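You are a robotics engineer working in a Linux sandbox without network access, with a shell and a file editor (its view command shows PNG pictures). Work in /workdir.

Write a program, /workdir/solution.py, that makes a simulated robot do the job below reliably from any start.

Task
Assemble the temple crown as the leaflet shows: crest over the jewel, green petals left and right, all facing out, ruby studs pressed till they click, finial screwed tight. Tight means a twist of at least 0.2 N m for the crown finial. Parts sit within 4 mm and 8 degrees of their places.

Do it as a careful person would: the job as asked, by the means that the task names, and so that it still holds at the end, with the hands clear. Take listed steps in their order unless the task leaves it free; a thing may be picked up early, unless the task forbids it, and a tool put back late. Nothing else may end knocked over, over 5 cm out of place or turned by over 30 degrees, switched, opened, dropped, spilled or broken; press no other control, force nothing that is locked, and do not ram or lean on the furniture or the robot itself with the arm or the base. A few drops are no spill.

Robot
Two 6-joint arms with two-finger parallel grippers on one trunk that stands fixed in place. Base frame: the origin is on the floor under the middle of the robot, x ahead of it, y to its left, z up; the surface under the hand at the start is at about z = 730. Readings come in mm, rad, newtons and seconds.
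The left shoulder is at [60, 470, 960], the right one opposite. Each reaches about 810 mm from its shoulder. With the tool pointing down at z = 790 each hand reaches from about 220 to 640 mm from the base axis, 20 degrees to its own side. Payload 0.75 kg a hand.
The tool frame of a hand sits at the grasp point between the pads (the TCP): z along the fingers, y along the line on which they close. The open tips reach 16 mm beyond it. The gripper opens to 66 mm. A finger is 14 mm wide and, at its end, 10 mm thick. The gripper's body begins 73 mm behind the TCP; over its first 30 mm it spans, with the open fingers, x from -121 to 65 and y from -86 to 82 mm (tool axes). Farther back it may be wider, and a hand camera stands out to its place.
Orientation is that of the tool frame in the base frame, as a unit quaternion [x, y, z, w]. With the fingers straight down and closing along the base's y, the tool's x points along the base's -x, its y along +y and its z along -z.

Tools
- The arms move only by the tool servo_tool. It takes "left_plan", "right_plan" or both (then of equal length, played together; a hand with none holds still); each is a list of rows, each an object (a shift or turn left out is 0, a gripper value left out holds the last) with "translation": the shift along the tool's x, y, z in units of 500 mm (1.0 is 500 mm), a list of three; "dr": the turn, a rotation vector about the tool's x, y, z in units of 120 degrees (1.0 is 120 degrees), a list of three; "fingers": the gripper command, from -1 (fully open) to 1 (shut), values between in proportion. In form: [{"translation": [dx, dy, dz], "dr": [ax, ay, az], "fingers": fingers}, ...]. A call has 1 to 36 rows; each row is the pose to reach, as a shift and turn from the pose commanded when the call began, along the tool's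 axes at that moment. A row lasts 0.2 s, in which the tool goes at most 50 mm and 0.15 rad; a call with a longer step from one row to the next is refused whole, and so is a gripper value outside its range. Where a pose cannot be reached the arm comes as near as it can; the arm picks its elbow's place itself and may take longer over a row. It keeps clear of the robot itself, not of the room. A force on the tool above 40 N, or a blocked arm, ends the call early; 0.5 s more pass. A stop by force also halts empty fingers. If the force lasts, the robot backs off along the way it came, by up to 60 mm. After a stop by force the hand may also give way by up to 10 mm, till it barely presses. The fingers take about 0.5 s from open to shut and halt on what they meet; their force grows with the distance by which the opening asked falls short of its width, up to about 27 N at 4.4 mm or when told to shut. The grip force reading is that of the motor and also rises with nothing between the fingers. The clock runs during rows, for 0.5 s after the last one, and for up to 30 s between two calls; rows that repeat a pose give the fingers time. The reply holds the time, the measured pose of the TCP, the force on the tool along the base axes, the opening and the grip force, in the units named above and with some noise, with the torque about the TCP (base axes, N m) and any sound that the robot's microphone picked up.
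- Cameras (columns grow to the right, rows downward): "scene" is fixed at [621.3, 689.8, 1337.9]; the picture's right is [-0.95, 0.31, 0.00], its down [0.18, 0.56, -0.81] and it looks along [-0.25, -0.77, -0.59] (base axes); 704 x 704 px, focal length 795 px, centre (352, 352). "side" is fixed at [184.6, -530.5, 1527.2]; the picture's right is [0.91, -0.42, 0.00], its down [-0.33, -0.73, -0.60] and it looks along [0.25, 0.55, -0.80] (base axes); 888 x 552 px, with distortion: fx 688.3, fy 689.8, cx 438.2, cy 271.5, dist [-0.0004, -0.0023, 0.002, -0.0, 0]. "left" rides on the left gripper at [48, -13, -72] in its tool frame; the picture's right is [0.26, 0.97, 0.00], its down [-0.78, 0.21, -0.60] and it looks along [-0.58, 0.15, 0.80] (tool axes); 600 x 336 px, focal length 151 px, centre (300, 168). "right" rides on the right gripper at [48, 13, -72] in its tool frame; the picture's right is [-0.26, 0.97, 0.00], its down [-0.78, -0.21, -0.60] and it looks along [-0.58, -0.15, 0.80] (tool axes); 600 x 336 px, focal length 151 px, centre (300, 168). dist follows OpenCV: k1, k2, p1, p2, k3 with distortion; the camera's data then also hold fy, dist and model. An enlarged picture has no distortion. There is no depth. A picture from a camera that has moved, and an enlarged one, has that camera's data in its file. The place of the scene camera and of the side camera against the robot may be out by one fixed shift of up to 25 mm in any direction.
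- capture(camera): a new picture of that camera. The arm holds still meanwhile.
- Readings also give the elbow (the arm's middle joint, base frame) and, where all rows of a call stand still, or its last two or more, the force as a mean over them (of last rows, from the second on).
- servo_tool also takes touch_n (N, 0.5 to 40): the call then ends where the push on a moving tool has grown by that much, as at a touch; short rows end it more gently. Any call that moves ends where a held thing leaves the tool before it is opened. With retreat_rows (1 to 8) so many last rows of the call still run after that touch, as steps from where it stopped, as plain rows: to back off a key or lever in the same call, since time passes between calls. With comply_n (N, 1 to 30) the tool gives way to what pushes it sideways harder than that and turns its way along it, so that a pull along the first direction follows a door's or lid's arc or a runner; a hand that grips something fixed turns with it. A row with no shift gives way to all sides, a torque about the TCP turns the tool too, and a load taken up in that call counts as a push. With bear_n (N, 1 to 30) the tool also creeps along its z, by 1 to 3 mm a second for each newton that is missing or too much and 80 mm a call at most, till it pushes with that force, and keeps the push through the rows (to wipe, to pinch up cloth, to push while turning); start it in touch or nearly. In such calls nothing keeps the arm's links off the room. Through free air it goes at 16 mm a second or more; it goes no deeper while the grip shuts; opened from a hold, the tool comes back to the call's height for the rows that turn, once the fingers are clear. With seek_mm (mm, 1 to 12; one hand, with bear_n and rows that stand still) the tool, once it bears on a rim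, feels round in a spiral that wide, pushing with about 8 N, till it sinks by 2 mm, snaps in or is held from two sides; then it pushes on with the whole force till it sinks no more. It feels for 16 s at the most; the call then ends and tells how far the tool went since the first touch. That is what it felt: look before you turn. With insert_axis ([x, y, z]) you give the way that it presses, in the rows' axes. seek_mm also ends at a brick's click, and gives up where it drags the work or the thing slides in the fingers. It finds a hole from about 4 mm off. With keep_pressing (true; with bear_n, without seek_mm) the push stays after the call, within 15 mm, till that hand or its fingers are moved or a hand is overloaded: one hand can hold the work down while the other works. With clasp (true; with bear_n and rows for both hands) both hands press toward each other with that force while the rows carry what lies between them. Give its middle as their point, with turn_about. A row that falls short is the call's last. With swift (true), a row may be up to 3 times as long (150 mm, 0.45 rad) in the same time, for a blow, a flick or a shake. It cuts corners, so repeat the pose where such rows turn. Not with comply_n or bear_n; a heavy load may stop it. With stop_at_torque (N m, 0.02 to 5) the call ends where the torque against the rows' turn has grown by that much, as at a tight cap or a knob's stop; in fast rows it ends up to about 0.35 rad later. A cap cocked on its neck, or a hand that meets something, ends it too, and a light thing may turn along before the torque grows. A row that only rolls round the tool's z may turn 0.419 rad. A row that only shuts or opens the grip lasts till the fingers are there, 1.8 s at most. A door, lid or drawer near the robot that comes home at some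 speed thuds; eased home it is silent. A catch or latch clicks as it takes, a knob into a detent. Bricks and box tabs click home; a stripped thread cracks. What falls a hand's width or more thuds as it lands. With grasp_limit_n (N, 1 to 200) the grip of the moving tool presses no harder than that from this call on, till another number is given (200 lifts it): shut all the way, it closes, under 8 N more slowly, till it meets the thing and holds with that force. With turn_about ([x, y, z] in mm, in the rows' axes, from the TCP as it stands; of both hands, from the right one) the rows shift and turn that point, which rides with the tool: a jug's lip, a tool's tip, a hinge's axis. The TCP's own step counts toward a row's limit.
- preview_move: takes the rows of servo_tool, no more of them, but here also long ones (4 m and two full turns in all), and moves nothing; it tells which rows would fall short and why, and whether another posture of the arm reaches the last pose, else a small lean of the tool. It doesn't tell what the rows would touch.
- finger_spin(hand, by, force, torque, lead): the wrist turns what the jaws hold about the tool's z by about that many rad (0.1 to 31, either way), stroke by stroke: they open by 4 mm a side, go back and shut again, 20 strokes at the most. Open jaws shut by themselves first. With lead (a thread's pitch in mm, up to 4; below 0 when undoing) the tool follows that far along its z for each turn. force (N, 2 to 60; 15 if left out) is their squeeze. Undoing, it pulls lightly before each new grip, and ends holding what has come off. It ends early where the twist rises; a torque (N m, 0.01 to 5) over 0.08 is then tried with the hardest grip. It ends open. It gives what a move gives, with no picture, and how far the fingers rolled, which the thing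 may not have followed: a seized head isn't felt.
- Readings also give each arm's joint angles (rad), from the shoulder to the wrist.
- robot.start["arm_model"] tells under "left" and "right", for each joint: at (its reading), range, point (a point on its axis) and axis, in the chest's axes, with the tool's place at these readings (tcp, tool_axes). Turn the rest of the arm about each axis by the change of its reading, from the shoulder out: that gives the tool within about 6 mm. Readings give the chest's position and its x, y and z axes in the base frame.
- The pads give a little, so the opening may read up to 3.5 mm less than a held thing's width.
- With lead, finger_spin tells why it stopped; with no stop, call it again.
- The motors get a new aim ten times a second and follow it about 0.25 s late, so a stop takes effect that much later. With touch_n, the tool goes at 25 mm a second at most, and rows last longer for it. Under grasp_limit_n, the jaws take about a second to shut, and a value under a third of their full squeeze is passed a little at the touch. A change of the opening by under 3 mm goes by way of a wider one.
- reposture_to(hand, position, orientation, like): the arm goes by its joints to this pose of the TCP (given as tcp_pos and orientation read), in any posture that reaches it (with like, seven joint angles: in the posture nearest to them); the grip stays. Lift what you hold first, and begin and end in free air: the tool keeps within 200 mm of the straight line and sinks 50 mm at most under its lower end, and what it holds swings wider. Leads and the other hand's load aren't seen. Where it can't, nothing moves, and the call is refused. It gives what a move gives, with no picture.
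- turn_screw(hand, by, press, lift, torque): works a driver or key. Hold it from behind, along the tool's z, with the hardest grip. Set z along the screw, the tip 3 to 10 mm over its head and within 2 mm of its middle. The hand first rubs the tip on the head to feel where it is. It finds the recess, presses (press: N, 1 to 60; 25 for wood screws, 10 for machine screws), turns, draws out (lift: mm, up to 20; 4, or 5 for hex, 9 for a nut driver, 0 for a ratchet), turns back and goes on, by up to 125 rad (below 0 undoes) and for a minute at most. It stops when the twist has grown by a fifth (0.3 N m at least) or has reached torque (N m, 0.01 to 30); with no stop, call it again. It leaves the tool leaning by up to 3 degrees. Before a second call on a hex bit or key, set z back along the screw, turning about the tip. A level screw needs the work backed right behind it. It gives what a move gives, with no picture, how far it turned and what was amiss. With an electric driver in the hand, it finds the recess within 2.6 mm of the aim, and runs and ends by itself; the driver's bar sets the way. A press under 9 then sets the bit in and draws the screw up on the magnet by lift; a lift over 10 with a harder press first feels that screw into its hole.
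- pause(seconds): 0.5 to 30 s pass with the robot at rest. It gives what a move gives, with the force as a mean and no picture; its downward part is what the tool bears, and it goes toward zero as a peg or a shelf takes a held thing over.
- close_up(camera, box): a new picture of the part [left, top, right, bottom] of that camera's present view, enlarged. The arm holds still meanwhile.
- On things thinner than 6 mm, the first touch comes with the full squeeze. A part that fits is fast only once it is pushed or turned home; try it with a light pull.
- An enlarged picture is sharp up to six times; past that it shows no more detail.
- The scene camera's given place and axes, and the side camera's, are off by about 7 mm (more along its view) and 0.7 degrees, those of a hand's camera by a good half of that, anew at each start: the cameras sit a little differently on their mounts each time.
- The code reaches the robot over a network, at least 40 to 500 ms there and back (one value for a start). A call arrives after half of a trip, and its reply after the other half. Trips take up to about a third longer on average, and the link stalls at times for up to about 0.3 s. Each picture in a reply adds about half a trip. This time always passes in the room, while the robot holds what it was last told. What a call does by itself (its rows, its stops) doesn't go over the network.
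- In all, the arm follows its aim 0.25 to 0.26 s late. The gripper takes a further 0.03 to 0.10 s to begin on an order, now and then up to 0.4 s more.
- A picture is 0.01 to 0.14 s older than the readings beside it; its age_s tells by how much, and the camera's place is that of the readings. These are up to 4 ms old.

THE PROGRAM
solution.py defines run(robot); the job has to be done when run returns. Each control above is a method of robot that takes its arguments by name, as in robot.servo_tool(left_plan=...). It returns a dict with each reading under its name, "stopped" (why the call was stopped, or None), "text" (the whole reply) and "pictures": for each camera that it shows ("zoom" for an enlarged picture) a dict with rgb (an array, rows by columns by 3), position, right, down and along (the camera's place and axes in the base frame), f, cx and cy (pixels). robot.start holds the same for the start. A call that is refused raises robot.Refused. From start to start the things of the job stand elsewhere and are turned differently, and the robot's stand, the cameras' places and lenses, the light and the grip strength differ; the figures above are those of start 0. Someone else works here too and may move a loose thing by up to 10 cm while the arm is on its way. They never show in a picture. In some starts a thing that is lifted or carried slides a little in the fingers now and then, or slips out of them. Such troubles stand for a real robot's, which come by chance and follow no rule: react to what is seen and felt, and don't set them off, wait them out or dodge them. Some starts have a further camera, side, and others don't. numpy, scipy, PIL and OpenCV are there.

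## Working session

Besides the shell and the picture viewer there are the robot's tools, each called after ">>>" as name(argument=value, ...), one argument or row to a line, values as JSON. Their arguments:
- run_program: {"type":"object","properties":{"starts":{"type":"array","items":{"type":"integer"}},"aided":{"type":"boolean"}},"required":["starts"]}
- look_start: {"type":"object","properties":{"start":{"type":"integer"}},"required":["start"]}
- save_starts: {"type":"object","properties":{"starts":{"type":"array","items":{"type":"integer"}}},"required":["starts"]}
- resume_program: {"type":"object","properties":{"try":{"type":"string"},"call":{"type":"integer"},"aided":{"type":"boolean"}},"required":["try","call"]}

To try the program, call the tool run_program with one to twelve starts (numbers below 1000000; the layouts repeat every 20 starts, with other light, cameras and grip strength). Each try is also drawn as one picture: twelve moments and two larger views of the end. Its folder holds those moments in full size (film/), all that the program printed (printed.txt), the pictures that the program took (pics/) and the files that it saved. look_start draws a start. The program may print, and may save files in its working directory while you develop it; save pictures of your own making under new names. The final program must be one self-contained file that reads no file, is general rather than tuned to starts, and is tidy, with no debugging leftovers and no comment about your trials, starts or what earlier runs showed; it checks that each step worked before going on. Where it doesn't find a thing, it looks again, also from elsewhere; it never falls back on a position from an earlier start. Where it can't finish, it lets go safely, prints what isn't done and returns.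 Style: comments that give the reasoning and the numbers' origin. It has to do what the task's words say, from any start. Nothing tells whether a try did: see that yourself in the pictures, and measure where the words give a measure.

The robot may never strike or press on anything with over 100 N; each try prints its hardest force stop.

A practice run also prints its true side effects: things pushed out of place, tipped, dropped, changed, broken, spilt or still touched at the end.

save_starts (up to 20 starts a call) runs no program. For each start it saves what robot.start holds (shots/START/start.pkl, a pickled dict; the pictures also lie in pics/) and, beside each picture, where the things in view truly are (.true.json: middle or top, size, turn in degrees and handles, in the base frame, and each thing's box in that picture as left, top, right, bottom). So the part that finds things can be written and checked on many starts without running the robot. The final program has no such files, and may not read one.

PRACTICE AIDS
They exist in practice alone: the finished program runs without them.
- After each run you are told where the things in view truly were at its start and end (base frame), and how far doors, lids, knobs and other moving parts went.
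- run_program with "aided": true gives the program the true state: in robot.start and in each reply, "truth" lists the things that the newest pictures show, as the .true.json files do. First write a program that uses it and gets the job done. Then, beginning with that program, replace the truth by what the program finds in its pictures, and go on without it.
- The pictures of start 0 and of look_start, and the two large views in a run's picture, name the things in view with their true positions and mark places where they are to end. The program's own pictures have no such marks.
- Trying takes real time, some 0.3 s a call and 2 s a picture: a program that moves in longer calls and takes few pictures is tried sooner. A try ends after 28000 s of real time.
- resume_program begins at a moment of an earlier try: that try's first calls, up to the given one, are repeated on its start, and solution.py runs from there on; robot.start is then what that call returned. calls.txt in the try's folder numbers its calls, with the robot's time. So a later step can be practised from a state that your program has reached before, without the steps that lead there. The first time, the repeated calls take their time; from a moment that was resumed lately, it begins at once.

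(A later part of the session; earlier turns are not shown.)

```bash
cd /workdir; ls; wc -l src/*; cat src/h_plan.py
```

```text
__pycache__
ba.py
build.sh
clean_v1.py
dev
e1.py
e2.py
e3.py
e4.py
e5.py
e6.py
e7.py
ed.py
em.py
em2.py
ex.py
fixed.pkl
grid.py
lifts.npy
m1.py
m2.py
mont.py
pics
runs
sc0.npy
shots
solution.py
src
src_ctx10a
src_ctx11a
src_ctx6
src_ctx8
src_ctx9
start0
summ.py
t1.py
t10.py
t11.py
t12.py
t13.py
t14.py
t15.py
t16.py
t17.py
t18.py
t2.py
t20.py
t21.py
t22.py
t23.py
t24.py
t25.py
t26.py
t27.py
t28.py
t29.py
t3.py
t30.py
t31.py
t32.py
t33.py
t34.py
t35.py
t36.py
t37.py
t38.py
t4.py
t40.py
t41.py
t42.py
t43.py
t5.py
t50.py
t51.py
t52.py
t53.py
t54.py
t54.txt
t55.py
t56.py
t57.py
t6.py
t60.py
t60a.txt
t60b.txt
t61.py
t62.py
t63.py
t64.py
t64a.txt
t64b.txt
t65.py
t66.py
t67.py
t7.py
t8.py
t9.py
v
vis.py
   121 src/a_geom.py
   242 src/b_vision.py
   102 src/c_shape.py
   111 src/d_tray.py
    24 src/e_hand.py
   324 src/f_arm.py
   153 src/g_parts.py
   156 src/h_plan.py
   203 src/i_room.py
   171 src/j_finder.py
   165 src/k_survey.py
   226 src/l_handling.py
   130 src/m_carry.py
   137 src/n_screw.py
   124 src/o_job.py
  2389 total
# ---------------------------------------------------------------------------------------------
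# Room to move.  Hands come to the work straight from above, so a map of heights tells it all.
# ---------------------------------------------------------------------------------------------

def placed_pieces(shape, T):
    return [(apply(T, corners), planes @ inv(T)) for corners, planes in zip(shape.pieces, shape.planes)]


class Relief:
    """The heights of all that stands about, a pixel to the mm."""

    CORNER, SIZE = np.array([-330, -660]), np.array([800, 1320])

    def __init__(self, solids, ground=None):
        """solids: (shape, pose) of all that stands on another relief or on the table."""
        height = np.full(self.SIZE, TABLE, np.float32) if ground is None else ground.height.copy()
        for corners, planes in (piece for solid in solids for piece in placed_pieces(*solid)):
            low = np.clip(corners.min(0)[:2] - self.CORNER, 0, self.SIZE).astype(int)
            high = np.clip(corners.max(0)[:2] - self.CORNER + 2, 0, self.SIZE).astype(int)
            area = np.s_[low[0]:high[0], low[1]:high[1]]
            xy = np.moveaxis(np.mgrid[area], 0, -1) + self.CORNER
            bottom, top = passage(planes, np.dstack([xy, 0 * xy[..., 0]]), Z)
            height[area] = np.maximum(height[area], np.where(bottom < top, top, TABLE))
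        self.height, self.grown = height, {}

    def widened(self, margin):
        if margin not in self.grown:
            disc = cv2.getStructuringElement(cv2.MORPH_ELLIPSE, (2 * margin + 1,) * 2)
            self.grown[margin] = cv2.dilate(np.ceil(self.height).astype(np.int16), disc).ravel()
        return self.grown[margin]

    def cells(self, T, points):
        """The map's cells under the points at each of the poses T, and the points' heights."""
        P = T[:, :3, :3].astype(np.float32) @ points.T.astype(np.float32) + T[:, :3, 3:].astype(np.float32)
        i, j = (np.clip(P[:, k] - self.CORNER[k] + 0.5, 0, self.SIZE[k] - 1).astype(np.int32) for k in (0, 1))
        return i * self.SIZE[1] + j, P[:, 2]

    def under(self, T, points):
        return self.height.ravel()[self.cells(T, points)[0]]

    def rise(self, T, points, margins):
        """How far the points at each of the poses T must rise to be clear by each sideways margin."""
        cells, heights = self.cells(T, points)
        return np.array([(self.widened(margin)[cells] - heights).max(1) for margin in margins])

    def squeeze(self, T, width):
        """The cost of having the hand at the poses T: 0 with 6 mm around the fingers, inf where it hits."""
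        fingers = self.rise(T, finger_points(width), (1, 2, 3, 4, 6)) < 0
        body = self.rise(T, HAND_BODY.points, (4, 6, 8, 11, 15)) < -6
        return np.array([np.inf, 8, 4, 2, 1, 0])[(fingers & body).sum(0)]


class Passage:
    """Tells where an arm is free to travel, with its fingers so far open and the points of its load."""

    # On its way the arm strays by up to a cm sideways and sags by up to 15 mm.  The narrower
    # margins do only near the ends of a route.
    ASIDE, BELOW = (15, 8, 4, 2), np.array([22, 12, 6, 2])

    def __init__(self, arm, relief, width, loads):
        self.arm, self.relief = arm, relief
        self.points = np.vstack([finger_points(width)[::3], HAND_BODY.points] + loads)

    def headroom(self, T):
        """How far the hand must rise from the pose T to travel freely."""
        return self.relief.rise(T[None], self.points, self.ASIDE[:1])[0, 0] + self.BELOW[0] + 1

    def grade(self, q):
        """How many of the margins hand and forearm keep at these joint angles."""
        rise = np.maximum(self.relief.rise(self.arm.tool_at(q), self.points, self.ASIDE),
                          self.relief.rise(self.arm.links(q)[1], LINK.points, self.ASIDE))
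        return (rise < -self.BELOW[:, None]).sum(0)

    def route(self, start, goal):
        """The joint angles at the corners of a free route, found among random ones near the straight one."""
        ends = np.array([start, goal])
        spots, grades = self.arm.tool_at(ends)[:, :3, 3], self.grade(ends)

        def free(q):
            near = np.linalg.norm(self.arm.tool_at(q)[:, None, :3, 3] - spots, axis=-1) < 50
            return self.grade(q) >= np.where(near, grades, len(self.ASIDE)).min(1)

        def length(step):
            return np.linalg.norm(step * [500, 500, 400, 250, 250, 150], axis=-1)

        rng = np.random.default_rng(0)
        along = np.clip(rng.uniform(-0.3, 1.3, (400, 1)), 0, 1)
        aside = rng.normal(size=(400, 6)) * [0.15, 0.3, 0.3, 0.3, 0.3, 0.2] * rng.uniform(0, 1.3, (400, 1))
        nodes = np.clip(start + along * (goal - start) + aside, LOWEST, HIGHEST)
        nodes = np.vstack([ends, nodes[free(nodes)]])
        cost = length(nodes[:, None] - nodes) + 30
        # Only the legs of the shortest route are checked.  A blocked one is struck out, and its
        # corners are made dearer, since their other legs are likely to be blocked as well.
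        for _ in range(1500):
            lengths, before = dijkstra(cost, indices=1, return_predecessors=True)
            if np.isinf(lengths[0]):
                break
            route = [0]
            while route[-1] != 1:
                route.append(before[route[-1]])
            for i, j in zip(route, route[1:]):
                if not free(np.linspace(nodes[i], nodes[j], int(length(nodes[i] - nodes[j]) / 6) + 5)).all():
                    cost[i, j] = cost[j, i] = np.inf
                    cost[[i, j]] += 20
                    break
            else:
                return nodes[route[1:]]
        raise Trouble(f"there is no free way for the {self.arm.side} arm")


def furniture(tray):
    """The mat, the racks, the slanted leaflet beyond them, the corner's walls, and the robot's own platform
    with the 2 cm that the robot keeps from it."""
    pieces = [np.vstack([box((268, 470), (-400, 400), [TABLE]), box((418, 470), (-400, 400), [240])]),
              box((-330, 470), (-660, -640), (TABLE, 900)), box((460, 470), (-660, 660), (TABLE, 900)),
              apply(inv(tray), box((-100, 190), (-700, 700), (700, 830)))]
    return Relief([(shape, pose()) for shape in [Shape(pieces, spacing=100), SLAB] + RACK_SHAPES])


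def opening_for(width, spare):
    return np.minimum(width + spare, 66.0)


# How much wider than a part the fingers open to take and to leave it, and how much room they need
# to put it: it does no harm if they brush something as they open.
TAKING, LEAVING, PUTTING = 14.0, 7.0, 3.5


class Access:
    """The cheapest yaw in which each arm can hold a part by each of its grips at a place.

    cost and turn have a row for each arm and a column for each grip."""

    def __init__(self, arms, relief, kind, place, spare):
        self.place = place
        T = place.T @ kind.turns[None] @ kind.grips[:, None]
        tilt = np.arccos(np.clip(-T[..., 2, 2], -1, 1))
        # The joints need room where the part sits, and where it has come clear.
        lifted = shifted(T, (place.depth + 25) * Z)
        room = np.array([np.minimum(slack(arm.joints_for(T)), slack(arm.joints_for(lifted))) for arm in arms])
        usable = (room > 0) & (tilt < place.lean)
        cost = np.full(tilt.shape, np.inf)
        for width in np.unique(kind.widths):
            these = usable.any(0) & (kind.widths == width)[:, None]
            if these.any():
                cost[these] = relief.squeeze(T[these], opening_for(width, spare))
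        cost = cost + (tilt / (45 * DEG)) ** 2 + 3 * ramp(room, 0.3, 0) ** 2 - 0.3 * np.minimum(room, 0.8)
        cost[~usable] = np.inf
        cost[[arm is place.on for arm in arms]] = np.inf
        self.cost, self.turn = cost.min(-1), cost.argmin(-1)


def best_carry(source, target):
    """The cheapest (cost, arm's index, grip's index) that serves at both places."""
    cost = source.cost + target.cost
    return (cost.min(),) + np.unravel_index(cost.argmin(), cost.shape)
```

```bash
cd /workdir; cat src/m_carry.py; cat dev/off.py
```

```text
# ---------------------------------------------------------------------------------------------
# Ways from here to there.  Where no one grip serves at both ends, the part is put down on the
# way and taken anew; one that is upside down or lies on its side is handed from hand to hand.
# ---------------------------------------------------------------------------------------------

STOP_COST, OFFER_COST = 6.0, 14.0  # on the scale of Access, where a tight squeeze costs 8


class Carrier(Handler):
    """Chooses the arm, the grip and the stops for each part."""

    def vacant(self, place, but):
        return all(other is but or other.lost or norm(other.T[:2, 3] - place.T[:2, 3]) > 8
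                   or abs(other.T[2, 3] - place.T[2, 3]) > 25 for other in self.things)

    def stops(self, thing):
        """The places where this thing can wait, upright."""
        if thing.kind in LEAVES:
            places = PETAL_RACKS + [CREST_RACK]
            if len(self.crown()) < 8:  # later the wide tier is in the way
                places += [Place(self.base, slot(degrees), 15) for degrees in range(0, 360, 45)]
            return [place.turned(turn) for place in places if self.vacant(place, thing) for turn in (pose(), HALF_TURN)]
        if thing.kind is STUD:
            return [place for place in STUD_RACKS if self.vacant(place, thing)]
        return [Place(None, pose(spot)) for spot in self.free_spots(thing)]

    def free_spots(self, thing):
        """Spots on the mat with room for the thing and the fingers, all round the crown."""
        spots = grid((MAT[0] + 25, MAT[1] - 25), (-300, 300), 10.0).reshape(-1, 3)
        room = int(max(thing.shape.high[:2]) + 22)
        spots = spots[self.relief(thing).rise(pose(spots), np.zeros((1, 3)), [room])[0] <= 0]
        chosen = []
        for spot in sorted(spots, key=lambda spot: norm(spot - self.base.T[:3, 3])):
            if len(chosen) < 14 and all(norm(spot - other) > 45 for other in chosen):
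                chosen.append(spot)
        return chosen

    def set_down(self, arm, thing, anyhow):
        """Frees the hand at a stop if its grip serves at one; else, or anyhow, on the mat as the thing is held."""
        R = thing.T[:3, :3]
        level = [Place(None, pose(spot - (thing.shape.points @ R[2]).min() * Z, rz(yaw * DEG) @ R), lean=np.pi / 2)
                 for spot in self.free_spots(thing) for yaw in range(0, 360, 60)]
        for places in ([] if anyhow else self.stops(thing), level):
            costs = [self.access_as_held(arm, thing, place).cost[0, 0] + self.rng.uniform(0, 2) for place in places]
            if np.isfinite(costs).any():
                self.put(arm, thing, places[np.argmin(costs)])
                thing.lost = places is level  # it may topple
                return
        raise Trouble(f"there is no place to put the {thing.kind.name} down")

    def onward(self, thing, target):
        """(access, cost from there on) for the target and for each stop on the way to it."""
        relief = self.relief(thing)
        goal = Access(self.arms, relief, thing.kind, target, PUTTING)
        stops = [Access(self.arms, relief, thing.kind, place, TAKING) for place in self.stops(thing)]
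        ways = [(goal, 0.0)]
        for _ in range(2):
            ways = ways[:1] + [(stop, STOP_COST + min(best_carry(stop, access)[0] + cost for access, cost in ways))
                               for stop in stops]
        return ways

    def offer_for(self, thing, source, ways):
        """The best way of holding the thing up for the other hand: cost, arm's and grip's index, joints."""
        kind, best = thing.kind, (np.inf,)
        middle = (self.arms[0].root[:3, 3] + self.arms[1].root[:3, 3]) / 2
        spots = pose(middle + box((220, 300), (-80, 0, 80), (40, 100)))
        T = (spots[:, None] @ pose(R=rz(np.arange(0, 360, 15) * DEG))).reshape(-1, 4, 4)
        for flat in np.argsort(source.cost, axis=None)[:12]:
            i, index = np.unravel_index(flat, source.cost.shape)
            giver, width = self.arms[i], kind.widths[index]
            q = giver.joints_for(T @ kind.grips[index])
            passage = Passage(giver, self.relief(thing), width, [])
            room = np.where(passage.grade(q) == len(Passage.ASIDE), slack(q), -1)
            for k in np.argsort(-room)[:3]:
                cost = source.cost[i, index] + OFFER_COST + 3 * ramp(room[k], 0.5, 0)
                if room[k] > 0.05 and cost < best[0]:
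                    relief = self.relief(thing, more=[solid[1:] for solid in giver.solids(q[k], width)])
                    taking = Access(self.arms, relief, kind, Place(None, T[k]), TAKING)
                    taking.cost[i] = np.inf
                    cost += min(best_carry(taking, access)[0] + rest for access, rest in ways)
                    best = min(best, (cost, i, index, q[k]), key=lambda way: way[0])
        return best

    def source(self, thing):
        giver = self.offering
        more = [solid[1:] for solid in giver.solids(giver.q, giver.width)] if giver else []
        return Access(self.arms, self.relief(thing, more=more), thing.kind, thing.place, TAKING)

    def next_leg(self, things, target, whim):
        """The cheapest start toward the target for any of these things, which are alike:
        thing, arm, grip's index, yaw's index, and the place to put it or the joints to offer it at.
        whim: how much chance adds to the costs, so that what has failed is tried in another way."""
        sources, legs = [self.source(thing) for thing in things], []
        for source in sources:
            source.cost += self.rng.uniform(0, whim, source.cost.shape)

        def consider(thing, source, ways):
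            for access, rest in ways:
                cost, i, index = best_carry(source, access)
                legs.append((cost + rest, thing, self.arms[i], index, source.turn[i, index], access.place))

        for thing, source in zip(things, sources):
            consider(thing, source, [(Access(self.arms, self.relief(thing), thing.kind, target, PUTTING), 0)])
        if min(leg[0] for leg in legs) > STOP_COST:
            for thing, source in zip(things, sources):
                ways = self.onward(thing, target)
                consider(thing, source, ways)
                if min(leg[0] for leg in legs) > OFFER_COST + 6 and not self.offering:
                    cost, *way = self.offer_for(thing, source, ways)
                    if way:
                        legs.append((cost, thing, self.arms[way[0]], way[1], source.turn[way[0], way[1]], way[2]))
        best = min(legs, key=lambda leg: leg[0])
        if np.isinf(best[0]):
            raise Trouble(f"no hand can get the {things[0].kind.name} to its place")
        self.chosen(best)  # DEV
        return best[1:]

    def fetch(self, things, target, whim):
        """Returns an arm and the one of these things that it holds by a grip that serves at the target."""
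        for _ in range(5):
            thing, arm, index, turn, end = self.next_leg(things, target, whim)
            self.take(arm, thing, index, turn)
            if end is target:
                return arm, thing
            if isinstance(end, Place):
                self.put(arm, thing, end)
            else:
                self.offer(arm, thing, end)
            things = [thing]
        raise Trouble(f"the {things[0].kind.name} gets no nearer to its place")
# offline environment: all sources + dev lib
import glob,os
os.environ.setdefault('OMP_NUM_THREADS','1')
for _f in sorted(glob.glob('/workdir/src/[a-z]_*.py')): exec(compile(open(_f).read(),_f,'exec'))
exec(open('/workdir/dev/lib.py').read().replace("LOG=open('log.txt','w')","LOG=sys.stdout"))
sys.path.insert(0,'/workdir')
from mont import mont
def draw(view,E=None,scale=1,col=(0,255,0),img=None,r=1):
    if img is None: img=cv2.resize(view.rgb[...,::-1],None,fx=scale,fy=scale,interpolation=cv2.INTER_CUBIC).copy()
    if E is not None and len(E):
        E=E[view.sees(E[:,:3],-50)]
        for u in (view.project(E[:,:3])+0.5)*scale-0.5: cv2.circle(img,(int(u[0]*8),int(u[1]*8)),int(r*8),col,-1,cv2.LINE_AA,3)
    return img
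def ol(shape,T,view): return placed(T,shape.outline(apply(inv(T),view.eye)))
def crop(view,img,P,half,scale=1):
    u=((view.project(P)+.5)*scale).astype(int); im=cv2.copyMakeBorder(img,half,half,half,half,cv2.BORDER_CONSTANT)
    u=np.clip(u,0,np.array(img.shape[1::-1])); return im[u[1]:u[1]+2*half,u[0]:u[0]+2*half]
def rectify(view,P,half=(35,35),k=10,normal=None):
    """picture resampled on the vertical plane through P; grid every 5 mm"""
    n=unit((view.eye-P)*[1,1,0]) if normal is None else normal; e=np.cross(Z,n)
    a,b=np.meshgrid(np.arange(-half[0],half[0],1/k),np.arange(half[1],-half[1],-1/k))
    Q=P+a[...,None]*e+b[...,None]*Z
    im=sample(view.rgb,view.project(Q))[...,::-1].copy()
    for x in range(-half[0]//5*5,half[0],5): cv2.line(im,(int((x+half[0])*k),0),(int((x+half[0])*k),8 if x%10 else 16),(0,255,255))
    return im
def trace(run):
    out=[]
    with open(f'/workdir/runs/{run}/trace.pkl','rb') as h:
        while True:
            try: out.append(pickle.load(h))
            except EOFError: return out
def plot(series,size=(1700,150),lim=None,labels=()):
    """series: list of panels; each a list of (y array, colour)"""
    ims=[]
    for k,panel in enumerate(series):
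        im=np.full((size[1],size[0],3),255,np.uint8); lo=min(np.min(y) for y,c in panel); hi=max(np.max(y) for y,c in panel)
        if lim: lo,hi=lim[k] if isinstance(lim,list) else lim
        f=lambda v:(size[1]-5-(v-lo)/(hi-lo+1e-9)*(size[1]-10))
        for g in range(int(lo//5*5),int(hi)+1,5): cv2.line(im,(0,int(f(g))),(size[0],int(f(g))),(120,)*3 if g==0 else (225,)*3)
        for y,c in panel:
            pts=np.c_[np.linspace(5,size[0]-5,len(y)),f(np.asarray(y))].astype(np.int32); cv2.polylines(im,[pts],False,c,1,cv2.LINE_AA)
            for p in pts: cv2.circle(im,tuple(map(int,p)),2,c,-1)
        cv2.putText(im,f'{labels[k] if labels else k} {lo:.0f}..{hi:.0f}',(5,14),0,0.5,(0,0,0)); cv2.rectangle(im,(0,0),(size[0]-1,size[1]-1),(0,0,0)); ims.append(im)
    cv2.imwrite('/workdir/v/a.png',np.vstack(ims))
KINDS={k.name:k for k in (BASE,RED_PETAL,GREEN_PETAL,CREST,HALO,WIDE_TIER,ROUND_TIER,RING,SMALL_TIER,STUD,FINIAL)}
def overlay(f,size=450,zoom=1.25,fit=True,all=False,kind=None,prior=None):
    v=load(f) if isinstance(f,str) else f; name,T=v.things[0]; sh=(kind or KINDS[name]).shape; v.solids=[]
    if fit:
        ft=fit_outline([v],sh.outline,T,(8,5,3,2),belief(2,2) if prior is None else prior); T=ft.T
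    m=apply(T,sh.middle); k=size/2/(sh.radius*zoom*v.f/norm(m-v.eye))
    img=draw(v,ol(sh,T,v),k,r=1.2)
    if all:
        for n,TT in v.things[1:]: img=draw(v,ol(KINDS[n].shape,TT,v),k,(255,255,0),img,1)
    im=crop(v,img,m,size//2,k).copy(); cv2.putText(im,(os.path.basename(f)[:9] if isinstance(f,str) else '')+(f' {ft.share:.2f}' if fit else ''),(3,14),0,0.5,(0,0,255)); return im
def sheet(ims,cols,out='/workdir/v/a.png'):
    ims=list(ims); ims+=[ims[0]*0]*(-len(ims)%cols); cv2.imwrite(out,np.vstack([np.hstack(ims[i:i+cols]) for i in range(0,len(ims),cols)]))
def refine(make,x0,views,step=0.6,rounds=3,prior=None):
    """coordinate search of shape parameters; views: [(view,T)]"""
    views=[list(v) for v in views]; x=np.array(x0,float)
    def score(x,keep=False):
        sh=make(x); tot=0;n=0
        for p in views:
            v,T=p; f=fit_outline([v],sh.outline,T,(4,3,2) if keep else (2,),belief(2,2) if prior is None else prior)
            if keep: p[1]=f.T
            E=ol(sh,f.T,v); E=E[v.shows(E[:,:3],['me'])]; u,nn,ok=find_edges(v,E,3); r=((u-v.project(E[:,:3]))*nn).sum(1)
            tot+=(ok*np.exp(-r**2/2/0.8**2)).mean()
        return tot/len(views)
    for r in range(rounds):
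        best=score(x,True); best=score(x)
        for i in range(len(x)):
            for s in (1,-1):
                moved=False
                while True:
                    y=x.copy(); y[i]+=s*step; sc=score(y)
                    if sc>best+1e-4: best,x,moved=sc,y,True
                    else: break
                if moved: break
        print(np.round(x,2).tolist(),round(best,3)); step*=0.55
    return x,views
def with_fingers(f):
    v=load(f); fi=[T for o,_,T in v.solids if o in('left','right')]; so=[]
    for side in('left','right'):
        Ts=[T for o,_,T in v.solids if o==side]; so+=[(side,sh,T) for sh,T in zip([FINGERS[1],FINGERS[-1],HAND_BODY,LINK,LINK],Ts)]
    v.solids=so+[(o,KINDS[o].shape,T) for o,_,T in v.solids if o in KINDS and norm(T[:3,3]-v.things[0][1][:3,3])>0.01]
    return v
SHAPES=[FINGERS[1],FINGERS[-1],HAND_BODY,LINK]+RACK_SHAPES+[k.shape for k in (BASE,RED_PETAL,GREEN_PETAL,CREST,HALO,WIDE_TIER,ROUND_TIER,RING,SMALL_TIER,STUD,FINIAL)]+[SLAB]
def fat(v):
    v.solids=[(o,SHAPES[i],T) for o,i,T in v.solids if i is not None]; return v
```

```bash
cd /workdir; cat src/f_arm.py
```

```text
# ---------------------------------------------------------------------------------------------
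# The arms.  Link lengths and joint ranges are those of robot.start["arm_model"].
# ---------------------------------------------------------------------------------------------

UPPER_ARM, FOREARM, HAND = np.array([60.0, 0, 300]), 300.0, 199.7
# Joint angles that are used: inside the ranges, and away from a straight or folded elbow and from
# a straight wrist, where the arm follows badly.
LOWEST = np.array([-2.5, -0.65, 0.55, -2.6, 0.3, -2.9])
HIGHEST = np.array([2.5, 1.15, 2.5, 2.6, 2.1, 2.9])
CONTACT = 6.0  # N; in free air, friction reads less than that
STIFFNESS = np.array([100, 250, 200, 45, 80, 10]) * 1e3  # N mm for each rad that a joint is off its aim


def forward(q):
    """Tool poses in the shoulder's frame, for one or many sets of six joint angles."""
    q = np.moveaxis(np.asarray(q, float), -1, 0)
    upper = rz(q[0]) @ ry(q[1])
    fore = upper @ ry(q[2])
    hand = fore @ rz(q[3]) @ ry(q[4]) @ rz(q[5])
    return pose(upper @ UPPER_ARM + fore[..., 2] * FOREARM + hand[..., 2] * HAND, hand)


def backward(T):
    """Joint angles with the elbow up; beyond the reach the elbow comes out straight."""
    wrist = T[..., :3, 3] - T[..., :3, 2] * HAND
    upper, crank = norm(UPPER_ARM), np.arctan2(UPPER_ARM[0], UPPER_ARM[2])
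    bend = np.arccos(np.clip(((wrist ** 2).sum(-1) - upper ** 2 - FOREARM ** 2) / (2 * upper * FOREARM), -1, 1))
    waist = np.arctan2(wrist[..., 1], wrist[..., 0])
    shoulder = (np.arctan2(np.hypot(wrist[..., 0], wrist[..., 1]), wrist[..., 2]) - crank
                - np.arctan2(FOREARM * np.sin(bend), upper + FOREARM * np.cos(bend)))
    M = ry(-shoulder - bend - crank) @ rz(-waist) @ T[..., :3, :3]
    return np.stack([waist, shoulder, bend + crank, np.arctan2(M[..., 1, 2], M[..., 0, 2]),
                     np.arccos(np.clip(M[..., 2, 2], -1, 1)), np.arctan2(M[..., 2, 1], -M[..., 2, 0])], -1)


def play(q):
    """How far friction lets each joint rest on either side of its aim (rad), as steps to and fro show.
    The shoulder's friction grows with its load, that is with how far out the wrist is."""
    out = (ry(q[1]) @ UPPER_ARM)[0] + FOREARM * np.sin(q[1] + q[2])
    return np.array([3, 0.0275 * max(out, 330), 6, 1.5, 1.5, 4]) * 1e-3


def slack(q):
    """How far the joints stay inside the angles that are used (rad); below 0 outside them."""
    return np.minimum(q - LOWEST, HIGHEST - q).min(-1)


class Arm:
    """One arm with its hand camera.  Poses are true ones, in the tray frame; joint angles are as read."""

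    # How far the joints' zeros (6), the shoulder's frame (6) and the camera's mount (6) may be off.
    DOUBT = np.r_[0.01, 0.01, 0.02, 0.05, 0.05, 0.05, [15] * 3, [0.01] * 3, [4] * 3, [0.007] * 3]

    def __init__(self, robot, side, tray):
        self.robot, self.side = robot, side
        self.shoulder = np.add(robot.start["chest position"], robot.start["arm_model"][side]["point"][1])
        self.root = inv(tray) @ pose(self.shoulder)
        self.errors, self.sightings, self.nudge = np.zeros(18), [], np.eye(4)
        self.opening, self.gripped, self.heard = 66.0, 0.0, []
        self.take(robot.start)
        # A picture tells the tool's pose too, by its camera's; the two readings differ by a fixed shift.
        self.whole = View(robot.start["pictures"][side])
        told = self.whole.told
        self.mount = pose([48.35, 12.8 if side == "right" else -12.8, -72.4], forward(self.q)[:3, :3].T @ told[:3, :3])
        self.bias = forward(self.q)[:3, 3] - (told @ inv(self.mount))[:3, 3]
        self.resume()
        self.adrift = False

    # --- readings and the calibrated model ---

    def read(self, name):
        return self.reply[f"{self.side}_{name}"]

    def take(self, reply):
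        self.reply = reply
        self.heard += re.findall(r"\w+", " ".join(re.findall("heard:(.*)", reply["text"])))
        self.q = backward(pose(self.read("tcp_pos") - self.shoulder,
                               Rotation.from_quat(self.read("orientation")).as_matrix()))

    @property
    def width(self):
        return self.read("gripper_width")

    @property
    def push(self):
        """The upward force on the tool (N); friction alone reads up to 3 going down and -5 going up."""
        return self.read("wrist_force")[2]

    @property
    def tool(self):
        return self.tool_at(self.q)

    T = tool  # as the carrier of what it holds

    @property
    def lens(self):
        """The camera's pose in the tool frame."""
        return self.mount @ small(self.errors[12:])

    def tool_at(self, q):
        return self.nudge @ self.root @ small(self.errors[6:12]) @ forward(q + self.errors[:6])

    def joints_for(self, T):
        return backward(inv(self.nudge @ self.root @ small(self.errors[6:12])) @ T) - self.errors[:6]

    def learn(self, view, information):
        """Fits the arm's errors to all views of the tray so far, of which this is the newest."""
        # What the model can't follow: about 0.3 mm and 0.1 degrees at the tool.
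        lever = np.eye(6)
        lever[:3, 3:] = np.cross(self.tool[:3, 3], np.eye(3)).T
        rest = lever @ np.linalg.inv(belief(0.3, 0.1)) @ lever.T
        weight = np.linalg.inv(np.linalg.inv(information) + rest)
        self.sightings.append((self.q, inv(view.T), np.linalg.cholesky(weight).T))
        q, tray, roots = (np.array(column) for column in zip(*self.sightings))

        def misfit(e):
            return gap(np.eye(4), self.root @ small(e[6:12]) @ forward(q + e[:6]) @ self.mount @ small(e[12:]) @ tray)

        def residuals(e):
            r = (roots @ misfit(e)[..., None])[..., 0]
            r /= (1 + (r ** 2).sum(1, keepdims=True) / 25) ** 0.25  # one bad fit mustn't spoil the rest
            return np.r_[r.ravel(), e / self.DOUBT]

        self.errors = least_squares(residuals, self.errors, x_scale=self.DOUBT, method="lm").x
        # That rest holds for poses near this one, so it is made up for until the next view.
        self.nudge = small(-rest @ weight @ misfit(self.errors)[-1])

    # --- pictures ---

    def picture(self, at=None, zoom=1):
        """A view from the hand camera, enlarged about the point `at`."""
        whole = self.whole.at(self.tool @ self.lens)
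        half = whole.size / zoom / 2
        middle = whole.size / 2 if at is None else np.clip(whole.project(at), half, whole.size - half)
        reply = self.robot.close_up(camera=self.side, box=np.r_[middle - half, middle + half].tolist())
        view = View(reply["pictures"]["zoom"])
        self.q = backward(shifted(view.told @ inv(self.mount), self.bias))
        view.T = self.tool @ self.lens
        return view

    def links(self, q):
        """The poses of the upper arm and of the forearm."""
        upper = self.root @ pose(R=rz(q[..., 0]) @ ry(q[..., 1]))
        return upper, upper @ pose(UPPER_ARM, ry(q[..., 2]))

    def solids(self, q, width):
        """The two fingers, the hand and the links at these joint angles."""
        tool = self.tool_at(q)
        fingers = [(self, shape, tool @ pose(side * width / 2 * Y)) for side, shape in FINGERS.items()]
        return fingers + [(self, HAND_BODY, tool)] + [(self, LINK, T) for T in self.links(q)]

    # --- moves ---

    def resume(self):
        """Takes the readings for the aim, after the robot has set that by itself."""
        self.aim = self.goal = self.q
        self.sag, self.edge, self.adrift = np.zeros(6), np.zeros(6), True

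    def anchor(self):
        """Makes the aim known again, in free air: rows only tell how far it is to move."""
        q = self.q
        try:
            self.take(self.robot.reposture_to(hand=self.side, position=self.read("tcp_pos"),
                                              orientation=self.read("orientation"), like=self.read("joint angles")))
        except self.robot.Refused:
            return
        self.resume()
        self.aim, self.goal, self.adrift = q, q, False

    def send(self, aims):
        """Plays these aims for the joints, a row each; a row that would be too long is split.
        False if the arm was stopped, or fell short."""
        aims = np.vstack([self.aim, aims])
        d = gap(forward(aims[:-1]), forward(aims[1:]))
        counts = np.maximum(np.linalg.norm(d[:, :3], axis=1) / 45, np.linalg.norm(d[:, 3:], axis=1) / 0.14) + 1
        aims = np.vstack([np.linspace(a, b, int(n) + 1)[1:] for a, b, n in zip(aims, aims[1:], counts)])
        for first in range(0, len(aims), 36):
            part = aims[first:first + 36]
            steps = gap(np.eye(4), inv(forward(self.aim)) @ forward(part))
            plan = [{"translation": (s[:3] / 500).tolist(), "dr": (s[3:] / (120 * DEG)).tolist(),
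                     "fingers": float(np.clip(1 - self.opening / 33, -1, 1))} for s in steps]
            self.take(self.robot.servo_tool(**{self.side + "_plan": plan}))
            self.aim = part[-1]
            if self.reply["stopped"] or "out of reach" in self.reply["text"]:
                self.resume()
                return False
        return True

    def follow(self, goals, opening=None):
        """Leads the joints through the goals, and makes up for sag and friction."""
        aims = []
        for goal in np.clip(goals, LOWEST - 0.1, HIGHEST + 0.05):
            self.edge = np.where(np.abs(goal - self.goal) > 1e-4, np.sign(goal - self.goal), self.edge)
            self.goal = goal
            aims.append(goal + self.sag + play(goal) * self.edge)
        if opening is not None:
            self.opening = opening
        return self.send(aims)

    def swing(self, corners, opening=None):
        """Goes through these joint angles, straight in joint space, and eases off at both ends."""
        corners = np.array([self.goal] + list(corners))
        fine = np.vstack([np.linspace(a, b, 30) for a, b in zip(corners, corners[1:])])
        T = forward(fine)
        d = gap(T[:-1], T[1:])
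        # A row may go 50 mm and turn 0.15 rad; the rest is left for the change of friction.
        cost = np.maximum(np.linalg.norm(d[:, :3], axis=1) / 35, np.linalg.norm(d[:, 3:], axis=1) / 0.115)
        way = np.r_[0, np.cumsum(cost + 1e-9)]
        count = int(way[-1]) + 2
        at = np.interp(np.arange(1, count + 1), [0, 1, count - 1, count], [0, 0.5, count - 1.5, count - 1])
        goals = np.array([np.interp(at / (count - 1) * way[-1], way, column) for column in fine.T]).T
        return self.follow(goals, opening)

    def glide(self, T, step):
        """Goes straight to the pose T, at so many mm a row."""
        start = self.tool_at(self.goal)
        d = gap(start, T)
        count = int(max(norm(d[:3]) / step, norm(d[3:]) / 0.1)) + 1
        return self.follow([self.joints_for(between(start, T, k / count)) for k in range(1, count + 1)])

    def grip(self, opening):
        """Sets the fingers; the second row gives them time."""
        return self.follow([self.goal] * 2, opening)

    def miss(self, T, point=(0, 0, 0)):
        """Where a point that rides with the tool is, from where it would be at the pose T."""
        return apply(self.tool, point) - apply(T, point)

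    def levers(self, point):
        """How a point that rides with the tool shifts (mm) and turns with each joint (6 x 6, for a rad)."""
        return gap(self.tool @ pose(point), self.tool_at(self.q + 1e-4 * np.eye(6)) @ pose(point)).T / 1e-4

    def steer(self, T, drop, point):
        """One step down the upright through the pose T, which also corrects the aim sideways."""
        level = shifted(T, self.miss(T, point)[2] * Z)
        here, goal = self.joints_for(level), self.joints_for(shifted(level, -drop * Z))
        # Each move strays by some 0.4 mm, so a small miss is only made up for in part.
        gain = np.interp(norm(self.miss(T, point)[:2]), [0.5, 2], [0.5, 0.9])
        wanted = step = goal - here + gain * (here - self.q)
        # Turning a joint back across its play is unsure by mm.  So where one of the stiff joints would
        # have to for a small step, it waits, as long as the others can stand in for it.
        levers = self.levers(point) * np.c_[[1, 1, 1, 20, 20, 20]]  # a degree counts as 0.35 mm
        waiting = np.zeros(6, bool)
        for joint in (1, 2, 0, 5, 1):
            if step[joint] * self.edge[joint] < 0 and abs(step[joint]) < 0.015:
                trial = waiting | (np.arange(6) == joint)
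                other = np.linalg.lstsq(levers * ~trial, levers @ wanted, rcond=1e-3)[0] * ~trial
                if norm(levers @ (other - wanted)) < 0.45:
                    waiting, step = trial, other
        edge = np.where(step != 0, np.sign(step), self.edge)
        self.goal, self.sag, self.edge = goal, self.sag + self.goal + step - goal, edge
        if not self.send(np.linspace(self.aim, goal + self.sag + play(goal) * edge, int(drop / 8) + 2)[1:]):
            raise Trouble(f"the {self.side} hand was stopped on its way down")

    def descend(self, T, height, within, point=TIP):
        """Goes down through free air until that point is so high over where it is at the pose T, and
        no more than `within` aside.  The arm repeats to half a mm as long as it keeps going one way."""
        spare = 2
        for _ in range(25):
            miss, before = self.miss(T, point), (self.aim, self.goal, self.sag, self.edge)
            left = miss[2] - height
            if left > 0.4 + within / 2:
                self.steer(T, min(left, max(0.6 * left, 2.5 * within)), point)
            elif norm(miss[:2]) > within and left > -1.5 and spare:
                self.steer(T, 0, point)
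                spare -= 1
            else:
                return
            if self.push > CONTACT:  # steering on would only press harder, so the last step is taken back
                blocked = self.miss(T, point)[2] - height > 5
                aim, self.goal, self.sag, self.edge = before
                self.send([aim] * 2)
                if blocked:
                    raise Trouble(f"something is in the way of the {self.side} hand")
                return

    def reach(self, T, within):
        """Goes down to the pose T.  Now and then a step overshoots; then it is done again from higher up."""
        for _ in range(6):
            self.descend(T, 0, within)
            miss = self.miss(T, TIP)
            if abs(miss[2]) < 1.8 and norm(miss[:2]) < within + 1.2:
                return
            self.lift(14 - miss[2], 5)
        raise Trouble(f"the {self.side} hand doesn't get to its grip")

    def lift(self, height, step=15.0):
        """Raises the tool by so many mm as read, which may take a higher aim; False if it is held fast."""
        top = self.tool[2, 3] + height
        for _ in range(4):
            left = top - self.tool[2, 3]
            if left < 2.5:
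                break
            if not self.glide(shifted(self.tool_at(self.goal), left * Z), step) or self.push < -12:
                return False
        return True

    def settle(self):
        """Takes the height at which the tool is held up for its goal."""
        goal = self.tool_at(self.goal)
        self.goal = self.joints_for(shifted(goal, (self.tool[2, 3] - goal[2, 3]) * Z))

    def bear(self, force, point):
        """Bears down on what stops that point, with about so many N beyond the friction, by 2 N a row.

        A lower goal would push sideways as well, since the arm is softer in some ways than in others;
        so each joint's aim is moved by what its share of this force bends it."""
        self.settle()
        bend = -self.levers(point)[2] / STIFFNESS
        aim = self.goal + self.sag + play(self.goal) * np.sign(bend) + force * bend
        self.edge = np.sign(bend)
        return self.send(np.linspace(self.aim, aim, int(abs(force - self.push) / 2) + 2)[1:])

    def relax(self):
        """Stops pushing, without moving: the aims go to the middle of the joints' play."""
        self.settle()
        self.edge = np.zeros(6)
        self.send([self.goal + self.sag] * 2)

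    def roll(self, angle):
        """Turns the last joint to this angle, and keeps the aims of the others."""
        turn = (angle - self.goal[5]) * np.eye(6)[5]
        self.goal = self.goal + turn
        return self.send(np.linspace(self.aim, self.aim + turn, int(abs(turn[5]) / 0.13) + 2)[1:])
```

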